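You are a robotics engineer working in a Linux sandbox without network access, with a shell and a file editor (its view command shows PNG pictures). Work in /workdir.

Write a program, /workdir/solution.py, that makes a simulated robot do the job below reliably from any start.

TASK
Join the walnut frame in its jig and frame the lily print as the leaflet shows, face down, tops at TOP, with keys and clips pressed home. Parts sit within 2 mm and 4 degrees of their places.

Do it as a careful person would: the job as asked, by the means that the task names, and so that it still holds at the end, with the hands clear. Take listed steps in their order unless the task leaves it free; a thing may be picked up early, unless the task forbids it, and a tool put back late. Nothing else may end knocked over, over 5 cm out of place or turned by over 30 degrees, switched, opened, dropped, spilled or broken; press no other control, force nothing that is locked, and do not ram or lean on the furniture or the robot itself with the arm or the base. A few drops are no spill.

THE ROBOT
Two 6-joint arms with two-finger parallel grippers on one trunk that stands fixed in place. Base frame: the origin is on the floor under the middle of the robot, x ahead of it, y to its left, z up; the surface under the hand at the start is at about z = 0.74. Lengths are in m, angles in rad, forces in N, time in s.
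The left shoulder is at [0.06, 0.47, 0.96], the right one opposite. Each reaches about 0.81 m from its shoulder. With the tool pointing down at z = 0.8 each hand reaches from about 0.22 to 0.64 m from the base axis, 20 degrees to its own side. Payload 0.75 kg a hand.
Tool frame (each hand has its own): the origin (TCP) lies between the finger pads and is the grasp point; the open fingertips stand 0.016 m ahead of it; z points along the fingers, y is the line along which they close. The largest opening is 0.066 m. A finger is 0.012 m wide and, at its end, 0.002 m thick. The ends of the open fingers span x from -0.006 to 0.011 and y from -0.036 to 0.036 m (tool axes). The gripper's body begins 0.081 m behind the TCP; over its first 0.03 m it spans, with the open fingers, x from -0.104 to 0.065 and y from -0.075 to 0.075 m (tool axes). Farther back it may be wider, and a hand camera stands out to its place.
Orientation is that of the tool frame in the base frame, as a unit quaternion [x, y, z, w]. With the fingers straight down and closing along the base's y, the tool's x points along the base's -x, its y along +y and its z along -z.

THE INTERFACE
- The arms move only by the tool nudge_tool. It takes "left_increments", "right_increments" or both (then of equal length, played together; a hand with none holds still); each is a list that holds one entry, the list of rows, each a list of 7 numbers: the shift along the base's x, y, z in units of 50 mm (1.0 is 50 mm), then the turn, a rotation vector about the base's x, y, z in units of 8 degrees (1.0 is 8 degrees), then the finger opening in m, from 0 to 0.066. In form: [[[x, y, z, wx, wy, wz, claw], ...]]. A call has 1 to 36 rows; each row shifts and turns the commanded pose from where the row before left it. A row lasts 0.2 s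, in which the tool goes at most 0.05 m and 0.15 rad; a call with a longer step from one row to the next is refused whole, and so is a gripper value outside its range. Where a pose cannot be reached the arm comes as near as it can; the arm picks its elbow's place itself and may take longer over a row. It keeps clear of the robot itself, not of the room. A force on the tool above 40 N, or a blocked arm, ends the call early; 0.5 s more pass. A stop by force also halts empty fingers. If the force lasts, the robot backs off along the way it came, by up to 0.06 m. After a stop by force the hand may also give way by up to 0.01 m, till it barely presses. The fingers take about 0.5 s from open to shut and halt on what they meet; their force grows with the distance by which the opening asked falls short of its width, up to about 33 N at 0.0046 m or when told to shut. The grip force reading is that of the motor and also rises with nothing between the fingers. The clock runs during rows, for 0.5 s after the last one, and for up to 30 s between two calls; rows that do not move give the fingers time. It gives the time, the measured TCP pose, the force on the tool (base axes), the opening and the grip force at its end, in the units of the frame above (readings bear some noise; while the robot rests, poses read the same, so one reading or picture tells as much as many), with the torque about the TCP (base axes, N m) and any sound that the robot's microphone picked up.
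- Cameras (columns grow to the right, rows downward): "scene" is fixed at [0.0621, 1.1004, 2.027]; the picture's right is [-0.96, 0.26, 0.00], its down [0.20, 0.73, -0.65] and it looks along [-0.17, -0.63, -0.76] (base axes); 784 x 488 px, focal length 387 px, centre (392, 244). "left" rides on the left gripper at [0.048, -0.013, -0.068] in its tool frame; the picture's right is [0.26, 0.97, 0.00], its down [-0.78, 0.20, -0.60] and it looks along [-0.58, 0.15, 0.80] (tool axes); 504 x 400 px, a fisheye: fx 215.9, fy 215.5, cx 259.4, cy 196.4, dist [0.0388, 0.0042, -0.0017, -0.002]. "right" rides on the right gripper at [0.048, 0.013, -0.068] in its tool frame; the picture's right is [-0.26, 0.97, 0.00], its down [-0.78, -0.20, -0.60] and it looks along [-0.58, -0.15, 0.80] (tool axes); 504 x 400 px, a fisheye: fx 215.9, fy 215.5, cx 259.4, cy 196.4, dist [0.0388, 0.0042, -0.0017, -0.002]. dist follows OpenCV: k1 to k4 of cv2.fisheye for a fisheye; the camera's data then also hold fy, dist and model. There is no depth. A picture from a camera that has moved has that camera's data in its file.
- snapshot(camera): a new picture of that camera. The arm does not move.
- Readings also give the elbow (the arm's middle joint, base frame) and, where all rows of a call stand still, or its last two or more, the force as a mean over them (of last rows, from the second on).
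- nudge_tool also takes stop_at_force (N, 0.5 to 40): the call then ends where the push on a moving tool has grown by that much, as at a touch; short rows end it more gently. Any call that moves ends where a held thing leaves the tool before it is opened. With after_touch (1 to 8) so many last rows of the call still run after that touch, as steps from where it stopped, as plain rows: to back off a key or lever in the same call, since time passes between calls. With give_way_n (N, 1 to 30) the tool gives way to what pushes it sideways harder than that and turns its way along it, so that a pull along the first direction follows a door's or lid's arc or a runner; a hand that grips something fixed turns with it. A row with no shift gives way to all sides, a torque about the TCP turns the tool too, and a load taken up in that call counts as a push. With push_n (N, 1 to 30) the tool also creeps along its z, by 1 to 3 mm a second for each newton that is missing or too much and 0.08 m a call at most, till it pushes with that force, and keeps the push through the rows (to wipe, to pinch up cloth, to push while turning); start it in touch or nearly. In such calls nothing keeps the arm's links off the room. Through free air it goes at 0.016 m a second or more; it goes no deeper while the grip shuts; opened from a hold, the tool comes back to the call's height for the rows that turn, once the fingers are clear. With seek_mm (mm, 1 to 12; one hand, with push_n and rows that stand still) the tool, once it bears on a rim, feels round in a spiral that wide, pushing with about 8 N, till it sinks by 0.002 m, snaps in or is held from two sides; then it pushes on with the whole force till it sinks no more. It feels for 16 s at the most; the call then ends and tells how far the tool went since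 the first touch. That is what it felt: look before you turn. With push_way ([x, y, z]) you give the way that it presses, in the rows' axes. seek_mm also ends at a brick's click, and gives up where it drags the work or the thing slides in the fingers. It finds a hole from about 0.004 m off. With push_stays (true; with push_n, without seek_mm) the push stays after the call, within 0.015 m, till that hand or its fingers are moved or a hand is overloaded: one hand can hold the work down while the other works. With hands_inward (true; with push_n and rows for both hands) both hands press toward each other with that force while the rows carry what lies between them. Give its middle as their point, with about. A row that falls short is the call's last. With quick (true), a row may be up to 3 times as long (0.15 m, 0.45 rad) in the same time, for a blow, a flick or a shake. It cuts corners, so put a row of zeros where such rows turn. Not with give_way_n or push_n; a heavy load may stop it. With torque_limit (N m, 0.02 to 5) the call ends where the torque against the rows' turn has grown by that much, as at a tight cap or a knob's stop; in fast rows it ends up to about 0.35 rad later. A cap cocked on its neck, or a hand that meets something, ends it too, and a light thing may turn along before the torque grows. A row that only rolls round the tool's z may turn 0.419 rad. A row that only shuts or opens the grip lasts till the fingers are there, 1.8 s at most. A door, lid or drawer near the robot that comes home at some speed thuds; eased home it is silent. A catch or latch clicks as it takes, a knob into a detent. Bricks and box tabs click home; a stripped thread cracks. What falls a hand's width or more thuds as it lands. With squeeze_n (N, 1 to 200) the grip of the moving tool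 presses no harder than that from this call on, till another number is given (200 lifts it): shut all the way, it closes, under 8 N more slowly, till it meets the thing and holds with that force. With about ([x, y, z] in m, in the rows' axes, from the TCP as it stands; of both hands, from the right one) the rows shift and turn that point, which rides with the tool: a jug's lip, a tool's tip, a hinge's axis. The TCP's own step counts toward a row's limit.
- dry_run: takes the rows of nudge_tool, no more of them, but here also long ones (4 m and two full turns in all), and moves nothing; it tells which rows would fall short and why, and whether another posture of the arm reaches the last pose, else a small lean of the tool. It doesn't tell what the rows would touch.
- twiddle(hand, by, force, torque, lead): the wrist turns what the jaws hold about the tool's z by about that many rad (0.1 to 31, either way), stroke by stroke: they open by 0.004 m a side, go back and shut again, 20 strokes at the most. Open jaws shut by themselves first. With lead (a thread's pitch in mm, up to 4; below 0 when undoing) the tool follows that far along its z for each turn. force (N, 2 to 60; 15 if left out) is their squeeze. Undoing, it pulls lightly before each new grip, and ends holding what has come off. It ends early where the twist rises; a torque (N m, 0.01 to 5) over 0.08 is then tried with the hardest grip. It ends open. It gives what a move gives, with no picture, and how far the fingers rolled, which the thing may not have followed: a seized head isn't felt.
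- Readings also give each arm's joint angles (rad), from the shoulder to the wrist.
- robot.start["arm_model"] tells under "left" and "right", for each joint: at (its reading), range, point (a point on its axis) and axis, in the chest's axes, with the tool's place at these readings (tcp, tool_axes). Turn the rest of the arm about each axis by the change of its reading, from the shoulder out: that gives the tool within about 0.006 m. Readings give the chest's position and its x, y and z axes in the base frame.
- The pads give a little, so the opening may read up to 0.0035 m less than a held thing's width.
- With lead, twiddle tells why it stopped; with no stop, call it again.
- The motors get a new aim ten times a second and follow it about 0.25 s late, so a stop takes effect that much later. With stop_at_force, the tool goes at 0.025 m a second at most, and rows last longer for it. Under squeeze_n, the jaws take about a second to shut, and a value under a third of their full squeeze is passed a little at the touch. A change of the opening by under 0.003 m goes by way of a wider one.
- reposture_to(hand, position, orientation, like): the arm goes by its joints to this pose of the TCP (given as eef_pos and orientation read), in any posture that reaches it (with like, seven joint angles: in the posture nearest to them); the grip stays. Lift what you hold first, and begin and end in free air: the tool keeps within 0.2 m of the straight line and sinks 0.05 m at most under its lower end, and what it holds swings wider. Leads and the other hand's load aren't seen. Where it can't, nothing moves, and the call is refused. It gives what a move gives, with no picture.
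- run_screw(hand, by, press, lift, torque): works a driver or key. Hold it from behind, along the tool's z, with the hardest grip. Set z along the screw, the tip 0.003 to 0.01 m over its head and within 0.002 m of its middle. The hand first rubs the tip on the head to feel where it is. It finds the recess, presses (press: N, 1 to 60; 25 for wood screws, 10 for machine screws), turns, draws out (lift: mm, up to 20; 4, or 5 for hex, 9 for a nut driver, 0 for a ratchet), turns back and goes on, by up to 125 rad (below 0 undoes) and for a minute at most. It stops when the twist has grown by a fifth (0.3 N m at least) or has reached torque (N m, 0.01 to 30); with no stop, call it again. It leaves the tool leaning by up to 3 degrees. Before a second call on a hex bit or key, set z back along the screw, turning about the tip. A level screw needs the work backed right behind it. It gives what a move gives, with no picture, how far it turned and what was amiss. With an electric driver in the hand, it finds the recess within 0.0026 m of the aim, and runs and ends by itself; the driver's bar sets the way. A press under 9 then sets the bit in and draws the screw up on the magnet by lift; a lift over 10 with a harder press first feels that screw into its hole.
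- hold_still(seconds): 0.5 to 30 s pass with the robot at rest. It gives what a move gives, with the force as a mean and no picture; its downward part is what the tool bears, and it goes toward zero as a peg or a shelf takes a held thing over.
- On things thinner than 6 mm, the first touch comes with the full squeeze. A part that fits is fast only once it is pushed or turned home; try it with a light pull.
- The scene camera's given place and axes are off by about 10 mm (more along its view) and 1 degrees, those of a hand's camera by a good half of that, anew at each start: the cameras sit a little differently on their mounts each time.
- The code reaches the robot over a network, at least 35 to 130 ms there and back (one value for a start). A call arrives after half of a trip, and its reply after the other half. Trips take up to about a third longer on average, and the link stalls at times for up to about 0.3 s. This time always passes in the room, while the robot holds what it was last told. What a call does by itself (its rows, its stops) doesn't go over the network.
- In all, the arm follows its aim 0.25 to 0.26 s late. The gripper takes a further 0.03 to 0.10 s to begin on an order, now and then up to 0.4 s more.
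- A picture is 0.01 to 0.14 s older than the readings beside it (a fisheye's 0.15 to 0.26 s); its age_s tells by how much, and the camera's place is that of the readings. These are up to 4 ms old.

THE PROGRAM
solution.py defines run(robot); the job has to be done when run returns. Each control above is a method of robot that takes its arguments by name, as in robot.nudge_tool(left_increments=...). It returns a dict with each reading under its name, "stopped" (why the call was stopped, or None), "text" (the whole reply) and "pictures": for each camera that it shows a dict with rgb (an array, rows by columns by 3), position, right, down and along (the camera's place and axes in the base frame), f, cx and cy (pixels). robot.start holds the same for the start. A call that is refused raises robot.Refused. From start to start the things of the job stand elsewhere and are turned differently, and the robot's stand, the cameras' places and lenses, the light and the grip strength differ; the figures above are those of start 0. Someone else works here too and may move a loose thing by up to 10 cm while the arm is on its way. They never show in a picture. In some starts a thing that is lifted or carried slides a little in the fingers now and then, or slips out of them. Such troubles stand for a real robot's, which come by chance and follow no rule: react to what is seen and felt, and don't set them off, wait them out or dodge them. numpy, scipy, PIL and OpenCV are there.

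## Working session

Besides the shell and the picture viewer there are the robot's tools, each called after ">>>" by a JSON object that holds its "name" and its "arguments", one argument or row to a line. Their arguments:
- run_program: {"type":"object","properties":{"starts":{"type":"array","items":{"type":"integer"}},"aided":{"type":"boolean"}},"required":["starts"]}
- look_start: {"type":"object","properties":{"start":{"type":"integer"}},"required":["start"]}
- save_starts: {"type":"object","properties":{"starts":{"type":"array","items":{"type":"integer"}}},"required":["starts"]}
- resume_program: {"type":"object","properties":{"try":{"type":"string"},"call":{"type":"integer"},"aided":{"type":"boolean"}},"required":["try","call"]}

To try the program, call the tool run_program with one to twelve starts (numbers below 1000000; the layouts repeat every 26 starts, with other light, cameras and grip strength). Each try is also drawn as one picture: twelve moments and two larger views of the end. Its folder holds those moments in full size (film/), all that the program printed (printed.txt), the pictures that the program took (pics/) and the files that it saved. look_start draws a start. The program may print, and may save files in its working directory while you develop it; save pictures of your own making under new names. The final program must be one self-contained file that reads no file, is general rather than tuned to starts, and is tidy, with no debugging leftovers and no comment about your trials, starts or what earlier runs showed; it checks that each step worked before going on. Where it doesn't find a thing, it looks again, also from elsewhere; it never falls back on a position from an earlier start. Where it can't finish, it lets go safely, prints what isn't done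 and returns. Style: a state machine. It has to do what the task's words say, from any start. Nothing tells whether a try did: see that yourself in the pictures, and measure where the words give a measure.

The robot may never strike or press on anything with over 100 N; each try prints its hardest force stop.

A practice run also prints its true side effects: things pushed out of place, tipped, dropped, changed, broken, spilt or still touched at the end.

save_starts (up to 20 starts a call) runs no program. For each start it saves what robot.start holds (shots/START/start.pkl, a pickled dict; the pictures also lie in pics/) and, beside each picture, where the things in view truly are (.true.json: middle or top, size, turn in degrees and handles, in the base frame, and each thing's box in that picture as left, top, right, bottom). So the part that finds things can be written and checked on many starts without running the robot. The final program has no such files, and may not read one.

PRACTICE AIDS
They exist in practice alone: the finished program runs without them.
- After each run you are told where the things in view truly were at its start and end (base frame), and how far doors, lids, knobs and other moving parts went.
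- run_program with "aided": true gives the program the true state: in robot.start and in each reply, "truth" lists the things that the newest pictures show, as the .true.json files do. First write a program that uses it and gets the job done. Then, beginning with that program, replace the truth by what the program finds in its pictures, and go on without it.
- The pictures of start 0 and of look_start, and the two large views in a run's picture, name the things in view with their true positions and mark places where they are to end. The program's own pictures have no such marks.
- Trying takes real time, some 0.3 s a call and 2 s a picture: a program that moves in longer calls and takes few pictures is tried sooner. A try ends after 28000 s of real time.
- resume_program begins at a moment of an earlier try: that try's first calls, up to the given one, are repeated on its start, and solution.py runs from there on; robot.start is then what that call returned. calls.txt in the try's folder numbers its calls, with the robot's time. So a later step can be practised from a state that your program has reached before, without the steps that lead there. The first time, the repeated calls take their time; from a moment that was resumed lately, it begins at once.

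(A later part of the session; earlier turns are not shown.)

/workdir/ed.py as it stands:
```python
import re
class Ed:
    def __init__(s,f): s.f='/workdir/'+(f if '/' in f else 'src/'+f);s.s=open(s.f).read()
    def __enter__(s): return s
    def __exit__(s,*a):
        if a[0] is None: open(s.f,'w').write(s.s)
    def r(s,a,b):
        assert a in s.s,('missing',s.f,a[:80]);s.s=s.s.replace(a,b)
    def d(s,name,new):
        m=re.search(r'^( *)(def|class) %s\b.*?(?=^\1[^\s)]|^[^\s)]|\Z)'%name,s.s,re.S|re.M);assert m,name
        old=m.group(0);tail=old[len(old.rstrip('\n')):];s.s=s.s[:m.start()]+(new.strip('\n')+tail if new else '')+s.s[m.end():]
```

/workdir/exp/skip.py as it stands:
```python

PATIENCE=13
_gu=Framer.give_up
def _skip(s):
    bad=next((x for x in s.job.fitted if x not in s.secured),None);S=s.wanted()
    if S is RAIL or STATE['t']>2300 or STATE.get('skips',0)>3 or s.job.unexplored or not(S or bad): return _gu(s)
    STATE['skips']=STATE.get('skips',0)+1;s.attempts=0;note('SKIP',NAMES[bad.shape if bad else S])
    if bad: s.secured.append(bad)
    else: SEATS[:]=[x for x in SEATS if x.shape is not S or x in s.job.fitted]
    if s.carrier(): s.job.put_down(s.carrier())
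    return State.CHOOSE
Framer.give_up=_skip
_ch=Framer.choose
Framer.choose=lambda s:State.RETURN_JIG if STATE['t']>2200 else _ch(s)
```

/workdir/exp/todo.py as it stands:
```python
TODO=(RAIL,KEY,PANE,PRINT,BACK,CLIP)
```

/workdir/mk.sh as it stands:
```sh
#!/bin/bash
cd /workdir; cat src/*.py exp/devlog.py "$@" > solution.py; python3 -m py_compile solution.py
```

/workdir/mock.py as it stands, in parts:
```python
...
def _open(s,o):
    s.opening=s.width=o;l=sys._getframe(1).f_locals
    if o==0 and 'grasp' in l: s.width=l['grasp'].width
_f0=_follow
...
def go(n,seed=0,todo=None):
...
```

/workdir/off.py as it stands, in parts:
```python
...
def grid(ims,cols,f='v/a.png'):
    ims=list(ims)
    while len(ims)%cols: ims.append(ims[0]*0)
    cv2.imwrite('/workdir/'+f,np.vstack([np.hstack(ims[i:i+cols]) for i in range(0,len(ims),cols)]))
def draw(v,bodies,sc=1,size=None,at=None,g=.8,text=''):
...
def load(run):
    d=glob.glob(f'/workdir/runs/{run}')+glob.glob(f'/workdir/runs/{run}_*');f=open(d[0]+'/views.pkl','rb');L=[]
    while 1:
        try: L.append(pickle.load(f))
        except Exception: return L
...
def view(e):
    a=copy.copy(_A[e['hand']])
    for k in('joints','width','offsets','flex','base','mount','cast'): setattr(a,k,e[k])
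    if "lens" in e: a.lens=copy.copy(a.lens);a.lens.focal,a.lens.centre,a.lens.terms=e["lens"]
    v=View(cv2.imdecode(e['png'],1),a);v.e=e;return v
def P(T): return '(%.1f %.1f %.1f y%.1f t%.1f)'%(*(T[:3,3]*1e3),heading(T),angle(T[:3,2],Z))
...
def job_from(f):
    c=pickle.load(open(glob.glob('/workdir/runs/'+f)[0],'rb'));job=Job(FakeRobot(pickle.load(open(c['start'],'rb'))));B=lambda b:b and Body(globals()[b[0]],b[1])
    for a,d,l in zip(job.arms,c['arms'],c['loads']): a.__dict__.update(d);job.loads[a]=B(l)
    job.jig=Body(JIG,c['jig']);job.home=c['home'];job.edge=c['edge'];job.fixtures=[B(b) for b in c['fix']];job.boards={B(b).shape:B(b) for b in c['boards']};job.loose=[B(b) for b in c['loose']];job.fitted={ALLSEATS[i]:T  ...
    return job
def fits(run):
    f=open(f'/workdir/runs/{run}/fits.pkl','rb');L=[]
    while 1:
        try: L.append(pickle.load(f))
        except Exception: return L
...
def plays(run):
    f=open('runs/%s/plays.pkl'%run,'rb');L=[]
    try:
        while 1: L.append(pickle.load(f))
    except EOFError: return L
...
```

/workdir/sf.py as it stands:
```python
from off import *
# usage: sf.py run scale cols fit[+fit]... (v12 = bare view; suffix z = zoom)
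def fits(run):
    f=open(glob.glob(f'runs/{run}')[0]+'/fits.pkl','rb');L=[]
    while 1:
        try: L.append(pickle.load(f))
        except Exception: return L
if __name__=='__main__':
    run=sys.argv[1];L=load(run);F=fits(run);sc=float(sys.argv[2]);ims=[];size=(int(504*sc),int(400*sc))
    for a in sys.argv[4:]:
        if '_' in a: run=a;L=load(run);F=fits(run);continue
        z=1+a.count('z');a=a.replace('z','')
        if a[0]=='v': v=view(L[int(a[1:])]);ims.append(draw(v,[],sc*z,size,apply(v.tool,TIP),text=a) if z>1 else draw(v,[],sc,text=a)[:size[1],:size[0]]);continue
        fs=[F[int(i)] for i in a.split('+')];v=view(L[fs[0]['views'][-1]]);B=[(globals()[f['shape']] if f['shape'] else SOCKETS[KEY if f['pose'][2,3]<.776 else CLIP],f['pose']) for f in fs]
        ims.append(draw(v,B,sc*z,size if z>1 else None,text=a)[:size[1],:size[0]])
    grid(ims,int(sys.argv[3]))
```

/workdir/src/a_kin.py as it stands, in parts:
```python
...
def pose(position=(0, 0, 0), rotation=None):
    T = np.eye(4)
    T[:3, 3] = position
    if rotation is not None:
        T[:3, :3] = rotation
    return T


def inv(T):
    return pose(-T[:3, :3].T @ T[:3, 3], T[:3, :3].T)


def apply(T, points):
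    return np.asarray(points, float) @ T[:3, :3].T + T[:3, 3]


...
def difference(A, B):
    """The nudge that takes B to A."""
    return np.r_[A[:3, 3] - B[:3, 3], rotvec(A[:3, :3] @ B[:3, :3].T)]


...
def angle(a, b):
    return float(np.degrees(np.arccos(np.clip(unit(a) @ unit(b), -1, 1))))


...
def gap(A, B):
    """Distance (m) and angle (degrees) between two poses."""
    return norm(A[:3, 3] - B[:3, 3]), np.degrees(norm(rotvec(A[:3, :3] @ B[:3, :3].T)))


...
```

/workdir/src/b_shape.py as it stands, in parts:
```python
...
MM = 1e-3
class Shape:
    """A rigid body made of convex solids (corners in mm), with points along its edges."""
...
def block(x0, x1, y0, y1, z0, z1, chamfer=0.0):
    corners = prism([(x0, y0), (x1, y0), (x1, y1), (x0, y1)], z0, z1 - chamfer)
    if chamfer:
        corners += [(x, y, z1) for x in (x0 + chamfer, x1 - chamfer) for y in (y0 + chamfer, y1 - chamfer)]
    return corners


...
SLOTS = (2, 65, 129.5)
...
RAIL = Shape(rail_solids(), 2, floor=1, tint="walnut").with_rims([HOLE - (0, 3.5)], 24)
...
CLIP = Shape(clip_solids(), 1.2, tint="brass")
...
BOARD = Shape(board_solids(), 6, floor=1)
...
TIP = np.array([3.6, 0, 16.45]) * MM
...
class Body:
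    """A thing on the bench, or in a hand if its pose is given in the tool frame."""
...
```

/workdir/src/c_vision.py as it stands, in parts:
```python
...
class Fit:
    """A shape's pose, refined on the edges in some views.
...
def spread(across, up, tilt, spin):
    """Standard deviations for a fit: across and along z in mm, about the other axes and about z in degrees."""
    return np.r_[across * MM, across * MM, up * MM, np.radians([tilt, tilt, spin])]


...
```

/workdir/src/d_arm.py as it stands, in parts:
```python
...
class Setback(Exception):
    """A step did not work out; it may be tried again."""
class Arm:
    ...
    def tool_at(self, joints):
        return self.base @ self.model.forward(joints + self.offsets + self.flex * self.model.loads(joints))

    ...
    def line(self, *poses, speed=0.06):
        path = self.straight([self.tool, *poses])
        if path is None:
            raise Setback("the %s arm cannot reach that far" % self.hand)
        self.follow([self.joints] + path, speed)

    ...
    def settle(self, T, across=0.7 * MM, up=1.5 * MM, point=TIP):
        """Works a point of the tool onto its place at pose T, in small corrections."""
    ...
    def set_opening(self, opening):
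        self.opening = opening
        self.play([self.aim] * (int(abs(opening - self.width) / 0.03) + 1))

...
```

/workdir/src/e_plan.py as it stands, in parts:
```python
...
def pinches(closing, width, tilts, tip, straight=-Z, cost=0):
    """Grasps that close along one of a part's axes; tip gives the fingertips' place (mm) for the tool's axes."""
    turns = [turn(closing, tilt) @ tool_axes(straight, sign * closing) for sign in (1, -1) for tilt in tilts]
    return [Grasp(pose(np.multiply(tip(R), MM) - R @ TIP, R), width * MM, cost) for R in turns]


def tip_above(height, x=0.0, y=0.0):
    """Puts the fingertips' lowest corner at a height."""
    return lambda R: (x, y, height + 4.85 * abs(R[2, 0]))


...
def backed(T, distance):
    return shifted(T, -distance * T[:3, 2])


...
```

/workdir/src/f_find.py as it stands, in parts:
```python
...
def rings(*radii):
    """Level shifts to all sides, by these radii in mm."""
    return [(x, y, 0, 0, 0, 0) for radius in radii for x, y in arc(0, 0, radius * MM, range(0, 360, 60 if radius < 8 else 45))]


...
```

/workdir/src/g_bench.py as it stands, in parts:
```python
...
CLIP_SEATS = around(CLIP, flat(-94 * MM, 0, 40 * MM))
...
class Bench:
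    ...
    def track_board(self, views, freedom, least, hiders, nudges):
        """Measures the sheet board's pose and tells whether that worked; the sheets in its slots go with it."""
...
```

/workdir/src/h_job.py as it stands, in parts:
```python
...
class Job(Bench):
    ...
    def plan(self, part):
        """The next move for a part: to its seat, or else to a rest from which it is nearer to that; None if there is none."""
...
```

```bash
cd /workdir; for f in runs/03[135]_*/log.txt; do grep -A4 "CHECKPOINT 10" $f | grep -B1 -A1 " grip" | grep -v PLAN | awk -v f=$f '{s=s" "$4" "$5" "$9" "$10" "$NF} END{if(s) print substr(f,6,11),s}' | cut -c1-170; done | grep -v "watch\|settle" | head -30; python3 - <<'EOF'
from off import *
PL=plays('035_start45');job=job_from('035_start45/ck_10.pkl');a=job.left;B=job.boards[BOARD].pose;print(P(B))
for p in PL:
    if 548<=p['c']<=558: T=a.tool_at(p['q']);print(p['c'],p['who'],(apply(inv(B)@T,TIP)*1e3).round(1),(inv(B)@T)[:3,2].round(2),p['F'])
EOF
python3 sf.py 035_start45 1 3 120 121 135zz 137zz v134zz v135
```

```text
031_start0/  f122 track_board [-0.7 0.7 -0.0] grip 3.3   3.3
031_start1/  f119 track_board [0.8 -0.4 -0.1] grip 23.8   23.8 f120 track_board [2.2 -1.2 0.7]
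031_start11  f145 track_board [-2.2 0.7 -0.0] grip 3.3   3.3
031_start12  f116 track_board [-0.9 -1.2 0.1] grip 3.0   3.0
031_start18  f119 track_board [-0.1 -2.4 -0.1] grip 4.0   4.0
031_start2/  f120 track_board [1.4 0.3 -0.2] grip 23.7   23.7 f121 track_board [1.9 0.2 0.7]
031_start24  f126 track_board [1.6 -0.3 0.2] grip 23.6   23.6 f127 track_board [2.2 -0.2 0.9]
031_start3/  f124 track_board [-1.2 -1.4 0.1] grip 2.8   2.8
031_start6/  f119 track_board [1.4 1.6 0.0] grip 23.5   23.5 f120 track_board [2.4 -1.3 0.6]
033_start10  f126 track_board [-2.6 0.7 -0.2] grip 3.5   3.5
033_start14  f125 track_board [3.7 -0.0 0.4] grip 23.7   23.7 f126 track_board [2.4 -1.3 1.1]
033_start17  f131 track_board [2.1 -0.4 -0.1] grip 23.8   23.8 f132 track_board [0.8 -0.6 1.1]
033_start19  f118 track_board [2.7 -0.1 -0.0] grip 23.6   23.6 f119 track_board [1.9 -0.8 0.9]
033_start22  f117 track_board [2.0 0.8 -0.1] grip 23.9   23.9 f118 track_board [2.4 -0.3 0.7]
033_start25  f125 track_board [-0.3 -0.4 -0.1] grip 3.0   3.0
033_start4/  f128 track_board [-1.2 -0.9 -0.2] grip 2.9   2.9
033_start5/  f122 track_board [1.0 0.3 0.1] grip 23.9   23.9 f123 track_board [1.6 -0.6 1.0]
033_start7/  f122 track_board [1.5 -0.1 0.1] grip 23.9   23.9 f123 track_board [2.6 -1.8 0.8]
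033_start8/  f129 track_board [1.3 -0.9 -0.1] grip 23.8   23.8 f130 track_board [2.4 -0.2 1.2]
033_start9/  f119 track_board [-1.6 -1.9 0.1] grip 2.9   2.9
035_start28  f124 track_board [1.7 -1.0 -0.3] grip 23.8   23.8 f125 track_board [2.5 -0.9 1.0]
035_start33  f127 track_board [1.8 0.7 0.2] grip 23.7   23.7 f128 track_board [1.7 -1.4 0.7]
035_start37  f128 track_board [-1.8 0.3 -0.2] grip 3.5   3.5
035_start42  f120 track_board [2.1 0.8 -0.0] grip 23.8   23.8 f121 track_board [2.2 -0.2 1.4]
035_start44  f125 track_board [-1.9 -1.1 -0.0] grip 3.2   3.2
035_start45  f120 track_board [0.0 -0.8 0.0] grip 0.2   0.2 f121 track_board [-7.4 6.2 -7.2]
035_start46  f131 track_board [-0.8 -0.3 -0.1] grip 2.5   2.5
035_start47  f120 track_board [-0.8 1.0 0.0] grip 3.0   3.0
035_start49  f114 track_board [1.8 -0.2 -0.1] grip 23.8   23.8 f115 track_board [2.0 -0.5 0.9]
035_start50  f126 track_board [1.7 0.2 -0.1] grip 23.6   23.6 f127 track_board [2.2 -0.8 0.8]
(544.3 198.8 741.0 y0.2 t0.1)
549 ['follow', '_f'] [ 2.6  6.9 56.5] [ 0.   -0.17 -0.98] [-3.9, 2.5, -2.9]
550 ['follow', '_f'] [ 8.8  0.4 34. ] [ 0.02 -0.19 -0.98] [-0.9, 3.1, 13.8]
551 ['set_opening', '_o'] [ 6.7 -4.5 33.7] [ 0.02 -0.19 -0.98] [-5.5, 2.4, 13.1]
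552 ['drag', 'draw_board'] [-0.7 -1.  31.2] [ 0.03 -0.19 -0.98] [8.3, -2.5, 3.0]
553 ['drag', 'draw_board'] [-13.1   2.5  30.1] [ 0.04 -0.18 -0.98] [20.0, -5.5, 1.6]
554 ['drag', 'draw_board'] [-34.3  -0.5  29.5] [ 0.03 -0.18 -0.98] [18.1, -5.6, -0.2]
555 ['drag', 'draw_board'] [-38.2  -3.8  29.7] [ 0.02 -0.17 -0.98] [3.6, 0.6, -2.8]
556 ['relax', 'draw_board'] [-38.6  -4.2  29.9] [ 0.02 -0.18 -0.98] [0.9, -0.1, -1.8]
557 ['set_opening', '_o'] [-38.5  -4.1  29.9] [ 0.02 -0.17 -0.98] [-4.3, 1.5, -2.7]
558 ['follow', '_f'] [-41.9  -1.8  58.5] [-0.   -0.16 -0.99] [15.0, -8.9, -9.7]
```

View /workdir/v/a.png

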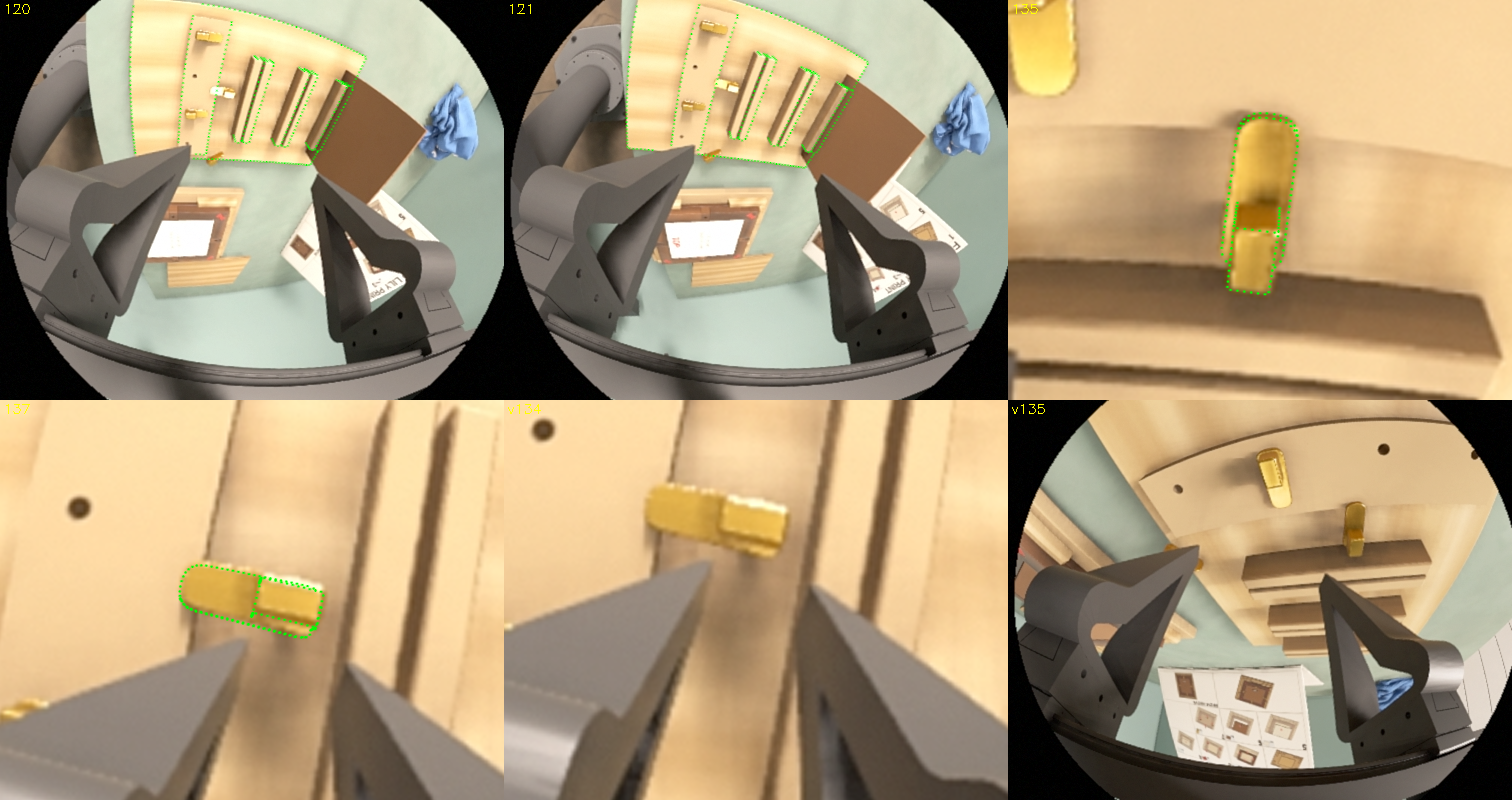

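```bash
cd /workdir; cat > t84.py <<'EOF'
from off import *
def board(out,inn,h,ch,half=60,s=SLOTS):
    ribs=[block(*sorted((slot+side*inn,slot+side*out)),-half,half,11,h,ch) for slot in s for side in(-1,1)]
    return Shape([block(-155,155,-110,110,0,11,.5),block(-88.3,-45.4,-95,95,11,19.5,.5)]+ribs,3,floor=1)
if __name__=='__main__':
    r='035_start45';L=load(r);F=fits(r);ims=[]
    B2=board(12.2,2,33,.5)
    for fi,vi in((136,133),(136,134),(140,135),(140,136),(120,116),(127,124)):
        v=view(L[vi]);T=F[fi]['pose'];ims.append(draw(v,[(board(10,2,33,.5),T)],2.4 if vi!=116 else 4,(660,520),apply(T,(0,0,.02)),g=1.3,text=vi))
    grid(ims,3)
EOF
python3 t84.py
```

```text
(no output)
```

View /workdir/v/a.png

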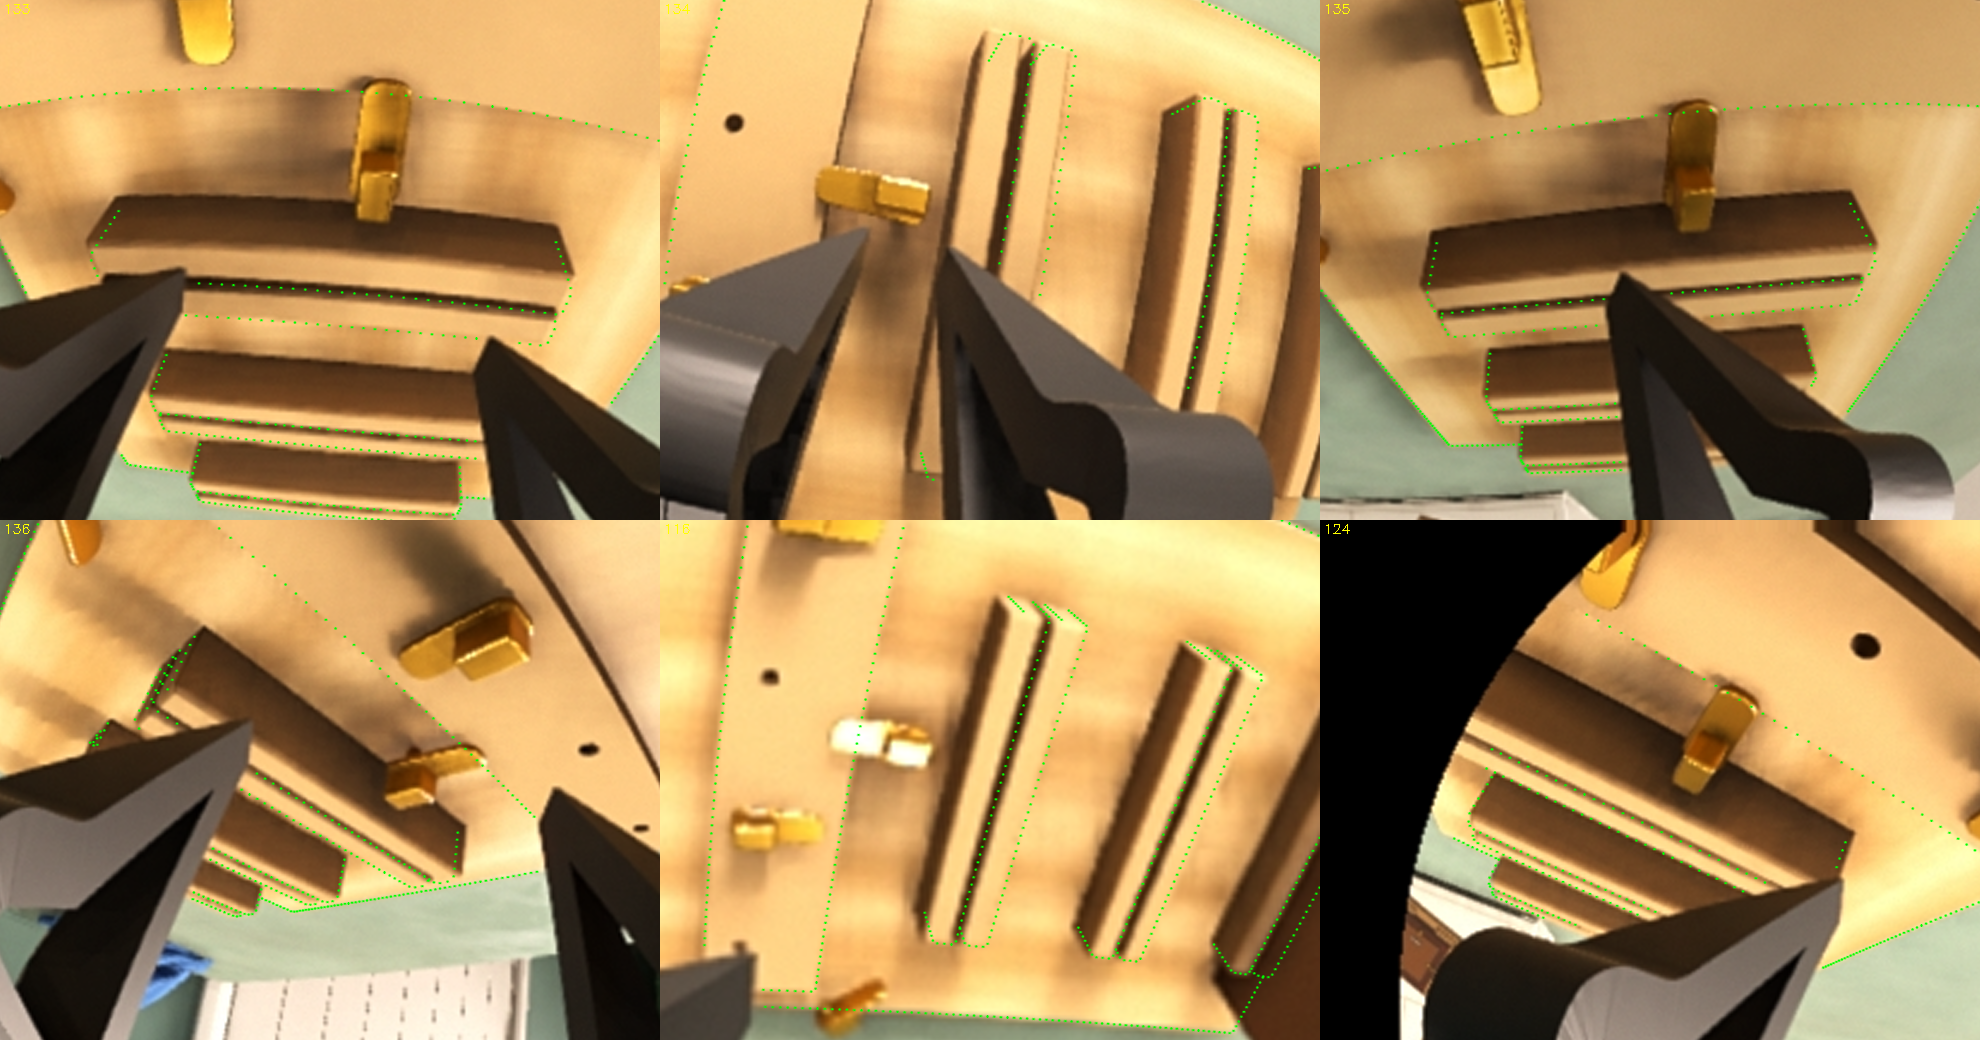

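```bash
cd /workdir; cat > t85.py <<'EOF'
from off import *
def board(p):
    s=p[:3];out,inn,h,half,hx0,hx1,hh=p[3:]
    ribs=[block(*sorted((slot+side*inn,slot+side*out)),-half,half,11,h) for slot in s for side in(-1,1)]
    return Shape([block(-155,155,-110,110,0,11,.5),block(hx0,hx1,-95,95,11,hh,.5)]+ribs,6,floor=1)
S=[]
for r in ('035_start45','035_start42','035_start47','035_start46'):
    L=load(r)
    for f in [f for f in fits(r) if f['who']=='track_board' and f['score']>.55][-6:]:
        S.append(([view(L[k]) for k in f['views']],f['pose'],[(globals()[n],T) for n,T in f['hiders']]))
S=S[::2];print(len(S))
def ev(B,upd=False):
    R=[Fit(B,T,V,spread(5,1,.1,1.5),(4,3,2,1.5,1.5),H) for V,T,H in S]
    if upd: print(np.mean([difference(f.pose,s[1]) for f,s in zip(R,S)],0)[:3]*1e3,[round(f.score,2) for f in R])
    return np.mean([f.score for f in R])
print('old',ev(BOARD,1))
p=np.array([0,65,130,12,2,33,60,-88.3,-45.4,19.5]);best=ev(board(p),1);print(best)
for st in (1,.5):
    for i in range(len(p)):
        for sg in(1,-1):
            while 1:
                q=p.copy();q[i]+=sg*st;e=ev(board(q))
                if e<=best: break
                p,best=q,e
    print(p,best,flush=True)
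ev(board(p),1)
EOF
OMP_NUM_THREADS=1 timeout 560 python3 t85.py
```

```text
12
[-0.01 -0.09 -0.17] [0.69, 0.6, 0.56, 0.61, 0.62, 0.58, 0.69, 0.6, 0.58, 0.56, 0.57, 0.62]
old 0.6059078960132268
[ 0.12  0.06 -0.18] [0.8, 0.68, 0.64, 0.75, 0.76, 0.65, 0.79, 0.71, 0.67, 0.72, 0.73, 0.72]
0.7194993238309886
[  0.   65.  129.   12.    2.   33.   60.  -88.3 -45.4  19.5] 0.7227975504289681
[  0.   65.  129.5  12.    2.5  32.5  59.5 -88.3 -45.4  19.5] 0.726270441158296
[0.16 0.17 0.08] [0.78, 0.69, 0.67, 0.78, 0.73, 0.67, 0.79, 0.73, 0.66, 0.74, 0.73, 0.75]
```

```bash
cd /workdir; cat > p12.py <<'EOF'
from ed import *
with Ed('b_shape.py') as e:
    e.r('SLOTS = (2, 65, 129.5)','SLOTS = (0, 65, 130)')
    e.r('block(slot + side - 4, slot + side + 4, -60, 60, 11, 33, 0.5) for slot in SLOTS for side in (-6, 6)','block(slot + side - 5, slot + side + 5, -60, 60, 11, 33) for slot in SLOTS for side in (-7.1, 7.1)')
with Ed('e_plan.py') as e:
    e.r('''RIB_GRASPS = [grasp for y in (0, -20, 20, -40, 40)
              for grasp in pinches(X, 20, range(-30, 31, 10), tip_above(18, SLOTS[0], y), cost=abs(y) / 80)]''',
'''RIB_GRASPS = [grasp for slot, y in product(SLOTS[:2], (0, -20, 20, -40, 40))
              for grasp in pinches(X, 24.2, range(-30, 31, 10), tip_above(20, slot, y), cost=abs(y) / 80)]''')
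with Ed('h_job.py') as e:
    e.r('''        T = part.pose @ move.approach
        near = backed(T, 0.02 if grasp.width < 4 * MM or part.shape is RAIL else 0.014)
        arm.line(near)
        arm.settle(near, (move.opening - grasp.width) / 5, 4 * MM)
        arm.line(T, speed=0.03)
        if (T - arm.tool)[:3, 3] @ T[:3, 2] > 6 * MM:
            arm.line(backed(arm.tool, 0.03))
            raise Setback("the fingers have met something on their way to a part")
        arm.settle(T, 0.7 * MM + grasp.width / 30, 1.2 * MM)
        arm.set_opening(0)
        if not max(grasp.width - 4 * MM, 0.3 * MM) < arm.width < grasp.width + 2 * MM:
            arm.set_opening(move.opening)
            arm.line(backed(T, 0.03))
            raise Setback("the fingers did not close on a part as expected")
''','''        self.close_on(part, move)
''')
    e.r('''    def grip(self, part, move):
''','''    @staticmethod
    def close_on(part, move):
        """Takes the open fingers the last way to a part and shuts them on it."""
        arm, width, T = move.arm, move.grasp.width, part.pose @ move.approach
        near = backed(T, 0.014 if 4 * MM < width < 20 * MM else 0.02)
        arm.line(near)
        arm.settle(near, (move.opening - width) / 5, 4 * MM)
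        arm.line(T, speed=0.03)
        if (T - arm.tool)[:3, 3] @ T[:3, 2] > 6 * MM:
            arm.line(backed(arm.tool, 0.03))
            raise Setback("the fingers have met something on their way to a part")
        arm.settle(T, 0.7 * MM + width / 30, 1.2 * MM)
        arm.set_opening(0)
        if not max(width - 4 * MM, 0.3 * MM) < arm.width < width + 2 * MM:
            arm.set_opening(move.opening)
            arm.line(backed(T, 0.03))
            raise Setback("the fingers did not close on a part as expected")

    def grip(self, part, move):
        """Takes hold of a part, after a last look at whether it still lies there."""
''')
    e.r('''        arm.opening, T = move.opening, board.pose @ move.approach
        self.go(arm, backed(T, 0.04))
        arm.line(T, speed=0.04)
        arm.set_opening(0)
''','''        arm.opening = move.opening
        self.go(arm, backed(board.pose @ move.approach, 0.04))
        self.close_on(board, move)
''')
    e.r('by the ribs of its first slot','by the ribs of an empty slot')
EOF
PYTHONPATH=. python3 p12.py; sed -i "s/if o==0 and 'grasp' in l: s.width=l\['grasp'\].width/if o==0 and 'move' in l: s.width=l['move'].grasp.width/" mock.py; cat > t86.py <<'EOF'
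from off import *
for d in sorted(glob.glob('runs/03[35]_*/ck_11.pkl'))[int(sys.argv[1])::2]:
    r=d.split('/')[1];L=None;seen=[]
    for f in fits(r):
        if f['who']=='small' and f['shape']=='CLIP':
            job=job_from(r+'/ck_11.pkl');B=job.boards[BOARD].pose;loc=inv(B)@f['pose']
            if -.055<loc[0,3]<0 and abs(loc[1,3])<.085 and not any(gap(loc,s)[0]<.003 for s in seen):
                seen.append(loc);L=L or load(r);V=[view(L[k]) for k in f['views']];part=Body(CLIP,f['pose']);job.loose=[part]
                job.track_board(V,spread(5,1,.1,1.5),.42,[part],rings(4));loc=inv(job.boards[BOARD].pose)@f['pose']
                for s in CLIP_SEATS[:2]: job.fitted[s]=s.pose
                m=job.plan(part);print(r,P(loc),m and ('%.1f w %.0f/%.0f lean %.0f>%.0f'%(m.cost,m.grasp.width*1e3,m.opening*1e3,*[angle((T@m.grasp.tool)[:3,2],-Z) for T in(part.pose,m.target.pose)]),bool(m.target.seat),round(angle(m.target.pose[:3,2],Z))),flush=True)
EOF
export OMP_NUM_THREADS=1; (python3 t86.py 0 > m1.txt 2>&1 &); python3 t86.py 1 > m2.txt 2>&1; sleep 15; cat m1.txt m2.txt | sort
```

```text
033_start10 (-31.3 7.1 18.2 y93.2 t17.5) ('3.4 w 7/17 lean 19>19', False, 17)
033_start10 (-42.1 65.1 18.7 y-149.0 t3.0) ('3.5 w 7/23 lean 7>23', False, 17)
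033_start15 (-37.4 -63.3 18.4 y0.6 t18.3) ('3.3 w 7/23 lean 12>13', False, 17)
033_start17 (-25.4 39.5 15.8 y-122.7 t66.6) ('110.1 w 2/6 lean 24>14', False, 100)
033_start19 (-30.2 8.5 17.8 y178.0 t1.9) ('3.5 w 7/23 lean 10>29', False, 17)
033_start22 (-24.8 31.0 15.9 y145.0 t98.4) ('11.5 w 2/6 lean 11>14', False, 100)
033_start25 (-31.8 -11.0 14.3 y-50.8 t98.4) None
033_start25 (-33.4 -10.8 16.1 y-49.7 t98.1) None
033_start25 (-33.4 19.2 16.3 y-76.6 t98.3) ('11.2 w 31/37 lean 2>1', False, 100)
033_start25 (-33.8 20.2 15.1 y-55.4 t98.7) None
033_start25 (-34.7 6.9 17.3 y-51.8 t98.3) None
033_start5 (-38.9 -78.7 16.6 y-81.9 t38.3) ('9.0 w 13/17 lean 8>39', False, 17)
033_start7 (-25.4 65.9 15.4 y-65.7 t98.1) None
033_start7 (-34.6 54.1 16.4 y-52.4 t48.6) ('8.7 w 13/29 lean 8>45', False, 17)
033_start9 (-31.8 -54.4 17.9 y-145.7 t4.4) ('3.7 w 7/23 lean 5>23', False, 17)
033_start9 (-33.8 14.1 17.7 y145.2 t3.1) ('3.7 w 7/17 lean 3>23', False, 17)
035_start28 (-25.0 -62.0 16.2 y135.1 t99.5) ('13.1 w 2/6 lean 13>14', False, 100)
035_start33 (-25.3 64.4 15.0 y-62.0 t97.7) None
035_start33 (-35.0 45.5 15.9 y-9.5 t100.3) ('13.4 w 2/6 lean 13>14', False, 100)
035_start44 (-28.1 -77.1 16.4 y58.1 t95.6) ('11.8 w 2/12 lean 10>14', False, 100)
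035_start45 (-24.9 10.2 17.6 y177.7 t2.2) ('4.2 w 7/23 lean 16>35', False, 17)
035_start46 (-24.2 38.5 18.4 y-108.6 t18.3) ('4.1 w 7/11 lean 24>23', False, 17)
035_start49 (-35.9 -49.2 18.2 y-0.8 t17.6) ('4.2 w 7/23 lean 24>25', False, 17)
035_start50 (-34.6 12.8 18.1 y151.2 t3.4) ('4.0 w 7/17 lean 3>23', False, 17)
035_start50 (-36.9 -38.3 16.8 y63.0 t42.3) ('8.3 w 13/29 lean 10>39', False, 17)
```

```bash
cd /workdir; export OMP_NUM_THREADS=1; (TMO=200 python3 mock.py 6 32 22 11 > m1.txt 2>&1 &) ; TMO=200 python3 mock.py 24 19 8 2 > m2.txt 2>&1; sleep 25; cat m1.txt m2.txt; rm -rf bak_src_036; cp -r src bak_src_036; ./mk.sh exp/e12.py exp/skip.py exp/todo.py
```

```text
6 done 15 1254s cpu 50 r.r3r.r3r3r5r0k0k.k.k1k.k2k.k6p2p2b3c1c2c.c1c.c4 
6 done 15 1207s cpu 44 r2r.r2r2r3r1k1k.k1k.k2k.k.k4p2p2b3c1c2c.c1c.c3 
22 done 15 1201s cpu 47 r3r.r2r2r7r1k0k.k2k.k4k.k6p2p2b3c1c2c.c1c.c5 
11 done 15 1256s cpu 52 r0r3r3r0k3k.k.k0k.k1k.k.k.k3p2p2b4c1c.c7c.c1c.c2 
24 done 15 1265s cpu 64 r2r.r2r2r.r6r0k0k.k1k.k9k.k10p2p2b3c.c7c1c.c2c.c6 
19 done 15 1168s cpu 32 r0r1r1r0k1k.k.k4k.k0k.k2p3p4b5c4c4c.c0c.c8 
8 done 15 1217s cpu 42 r2r.r3r3r4r0k.k.k1k0k.k2k.k4p2p3b4c2c3c.c1c.c3 
2 done 15 1273s cpu 49 r1r5r7r1k.k.k.k0k0k.k2k.k.k.k4p2p3b5c1c2c.c2c.c3 
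```

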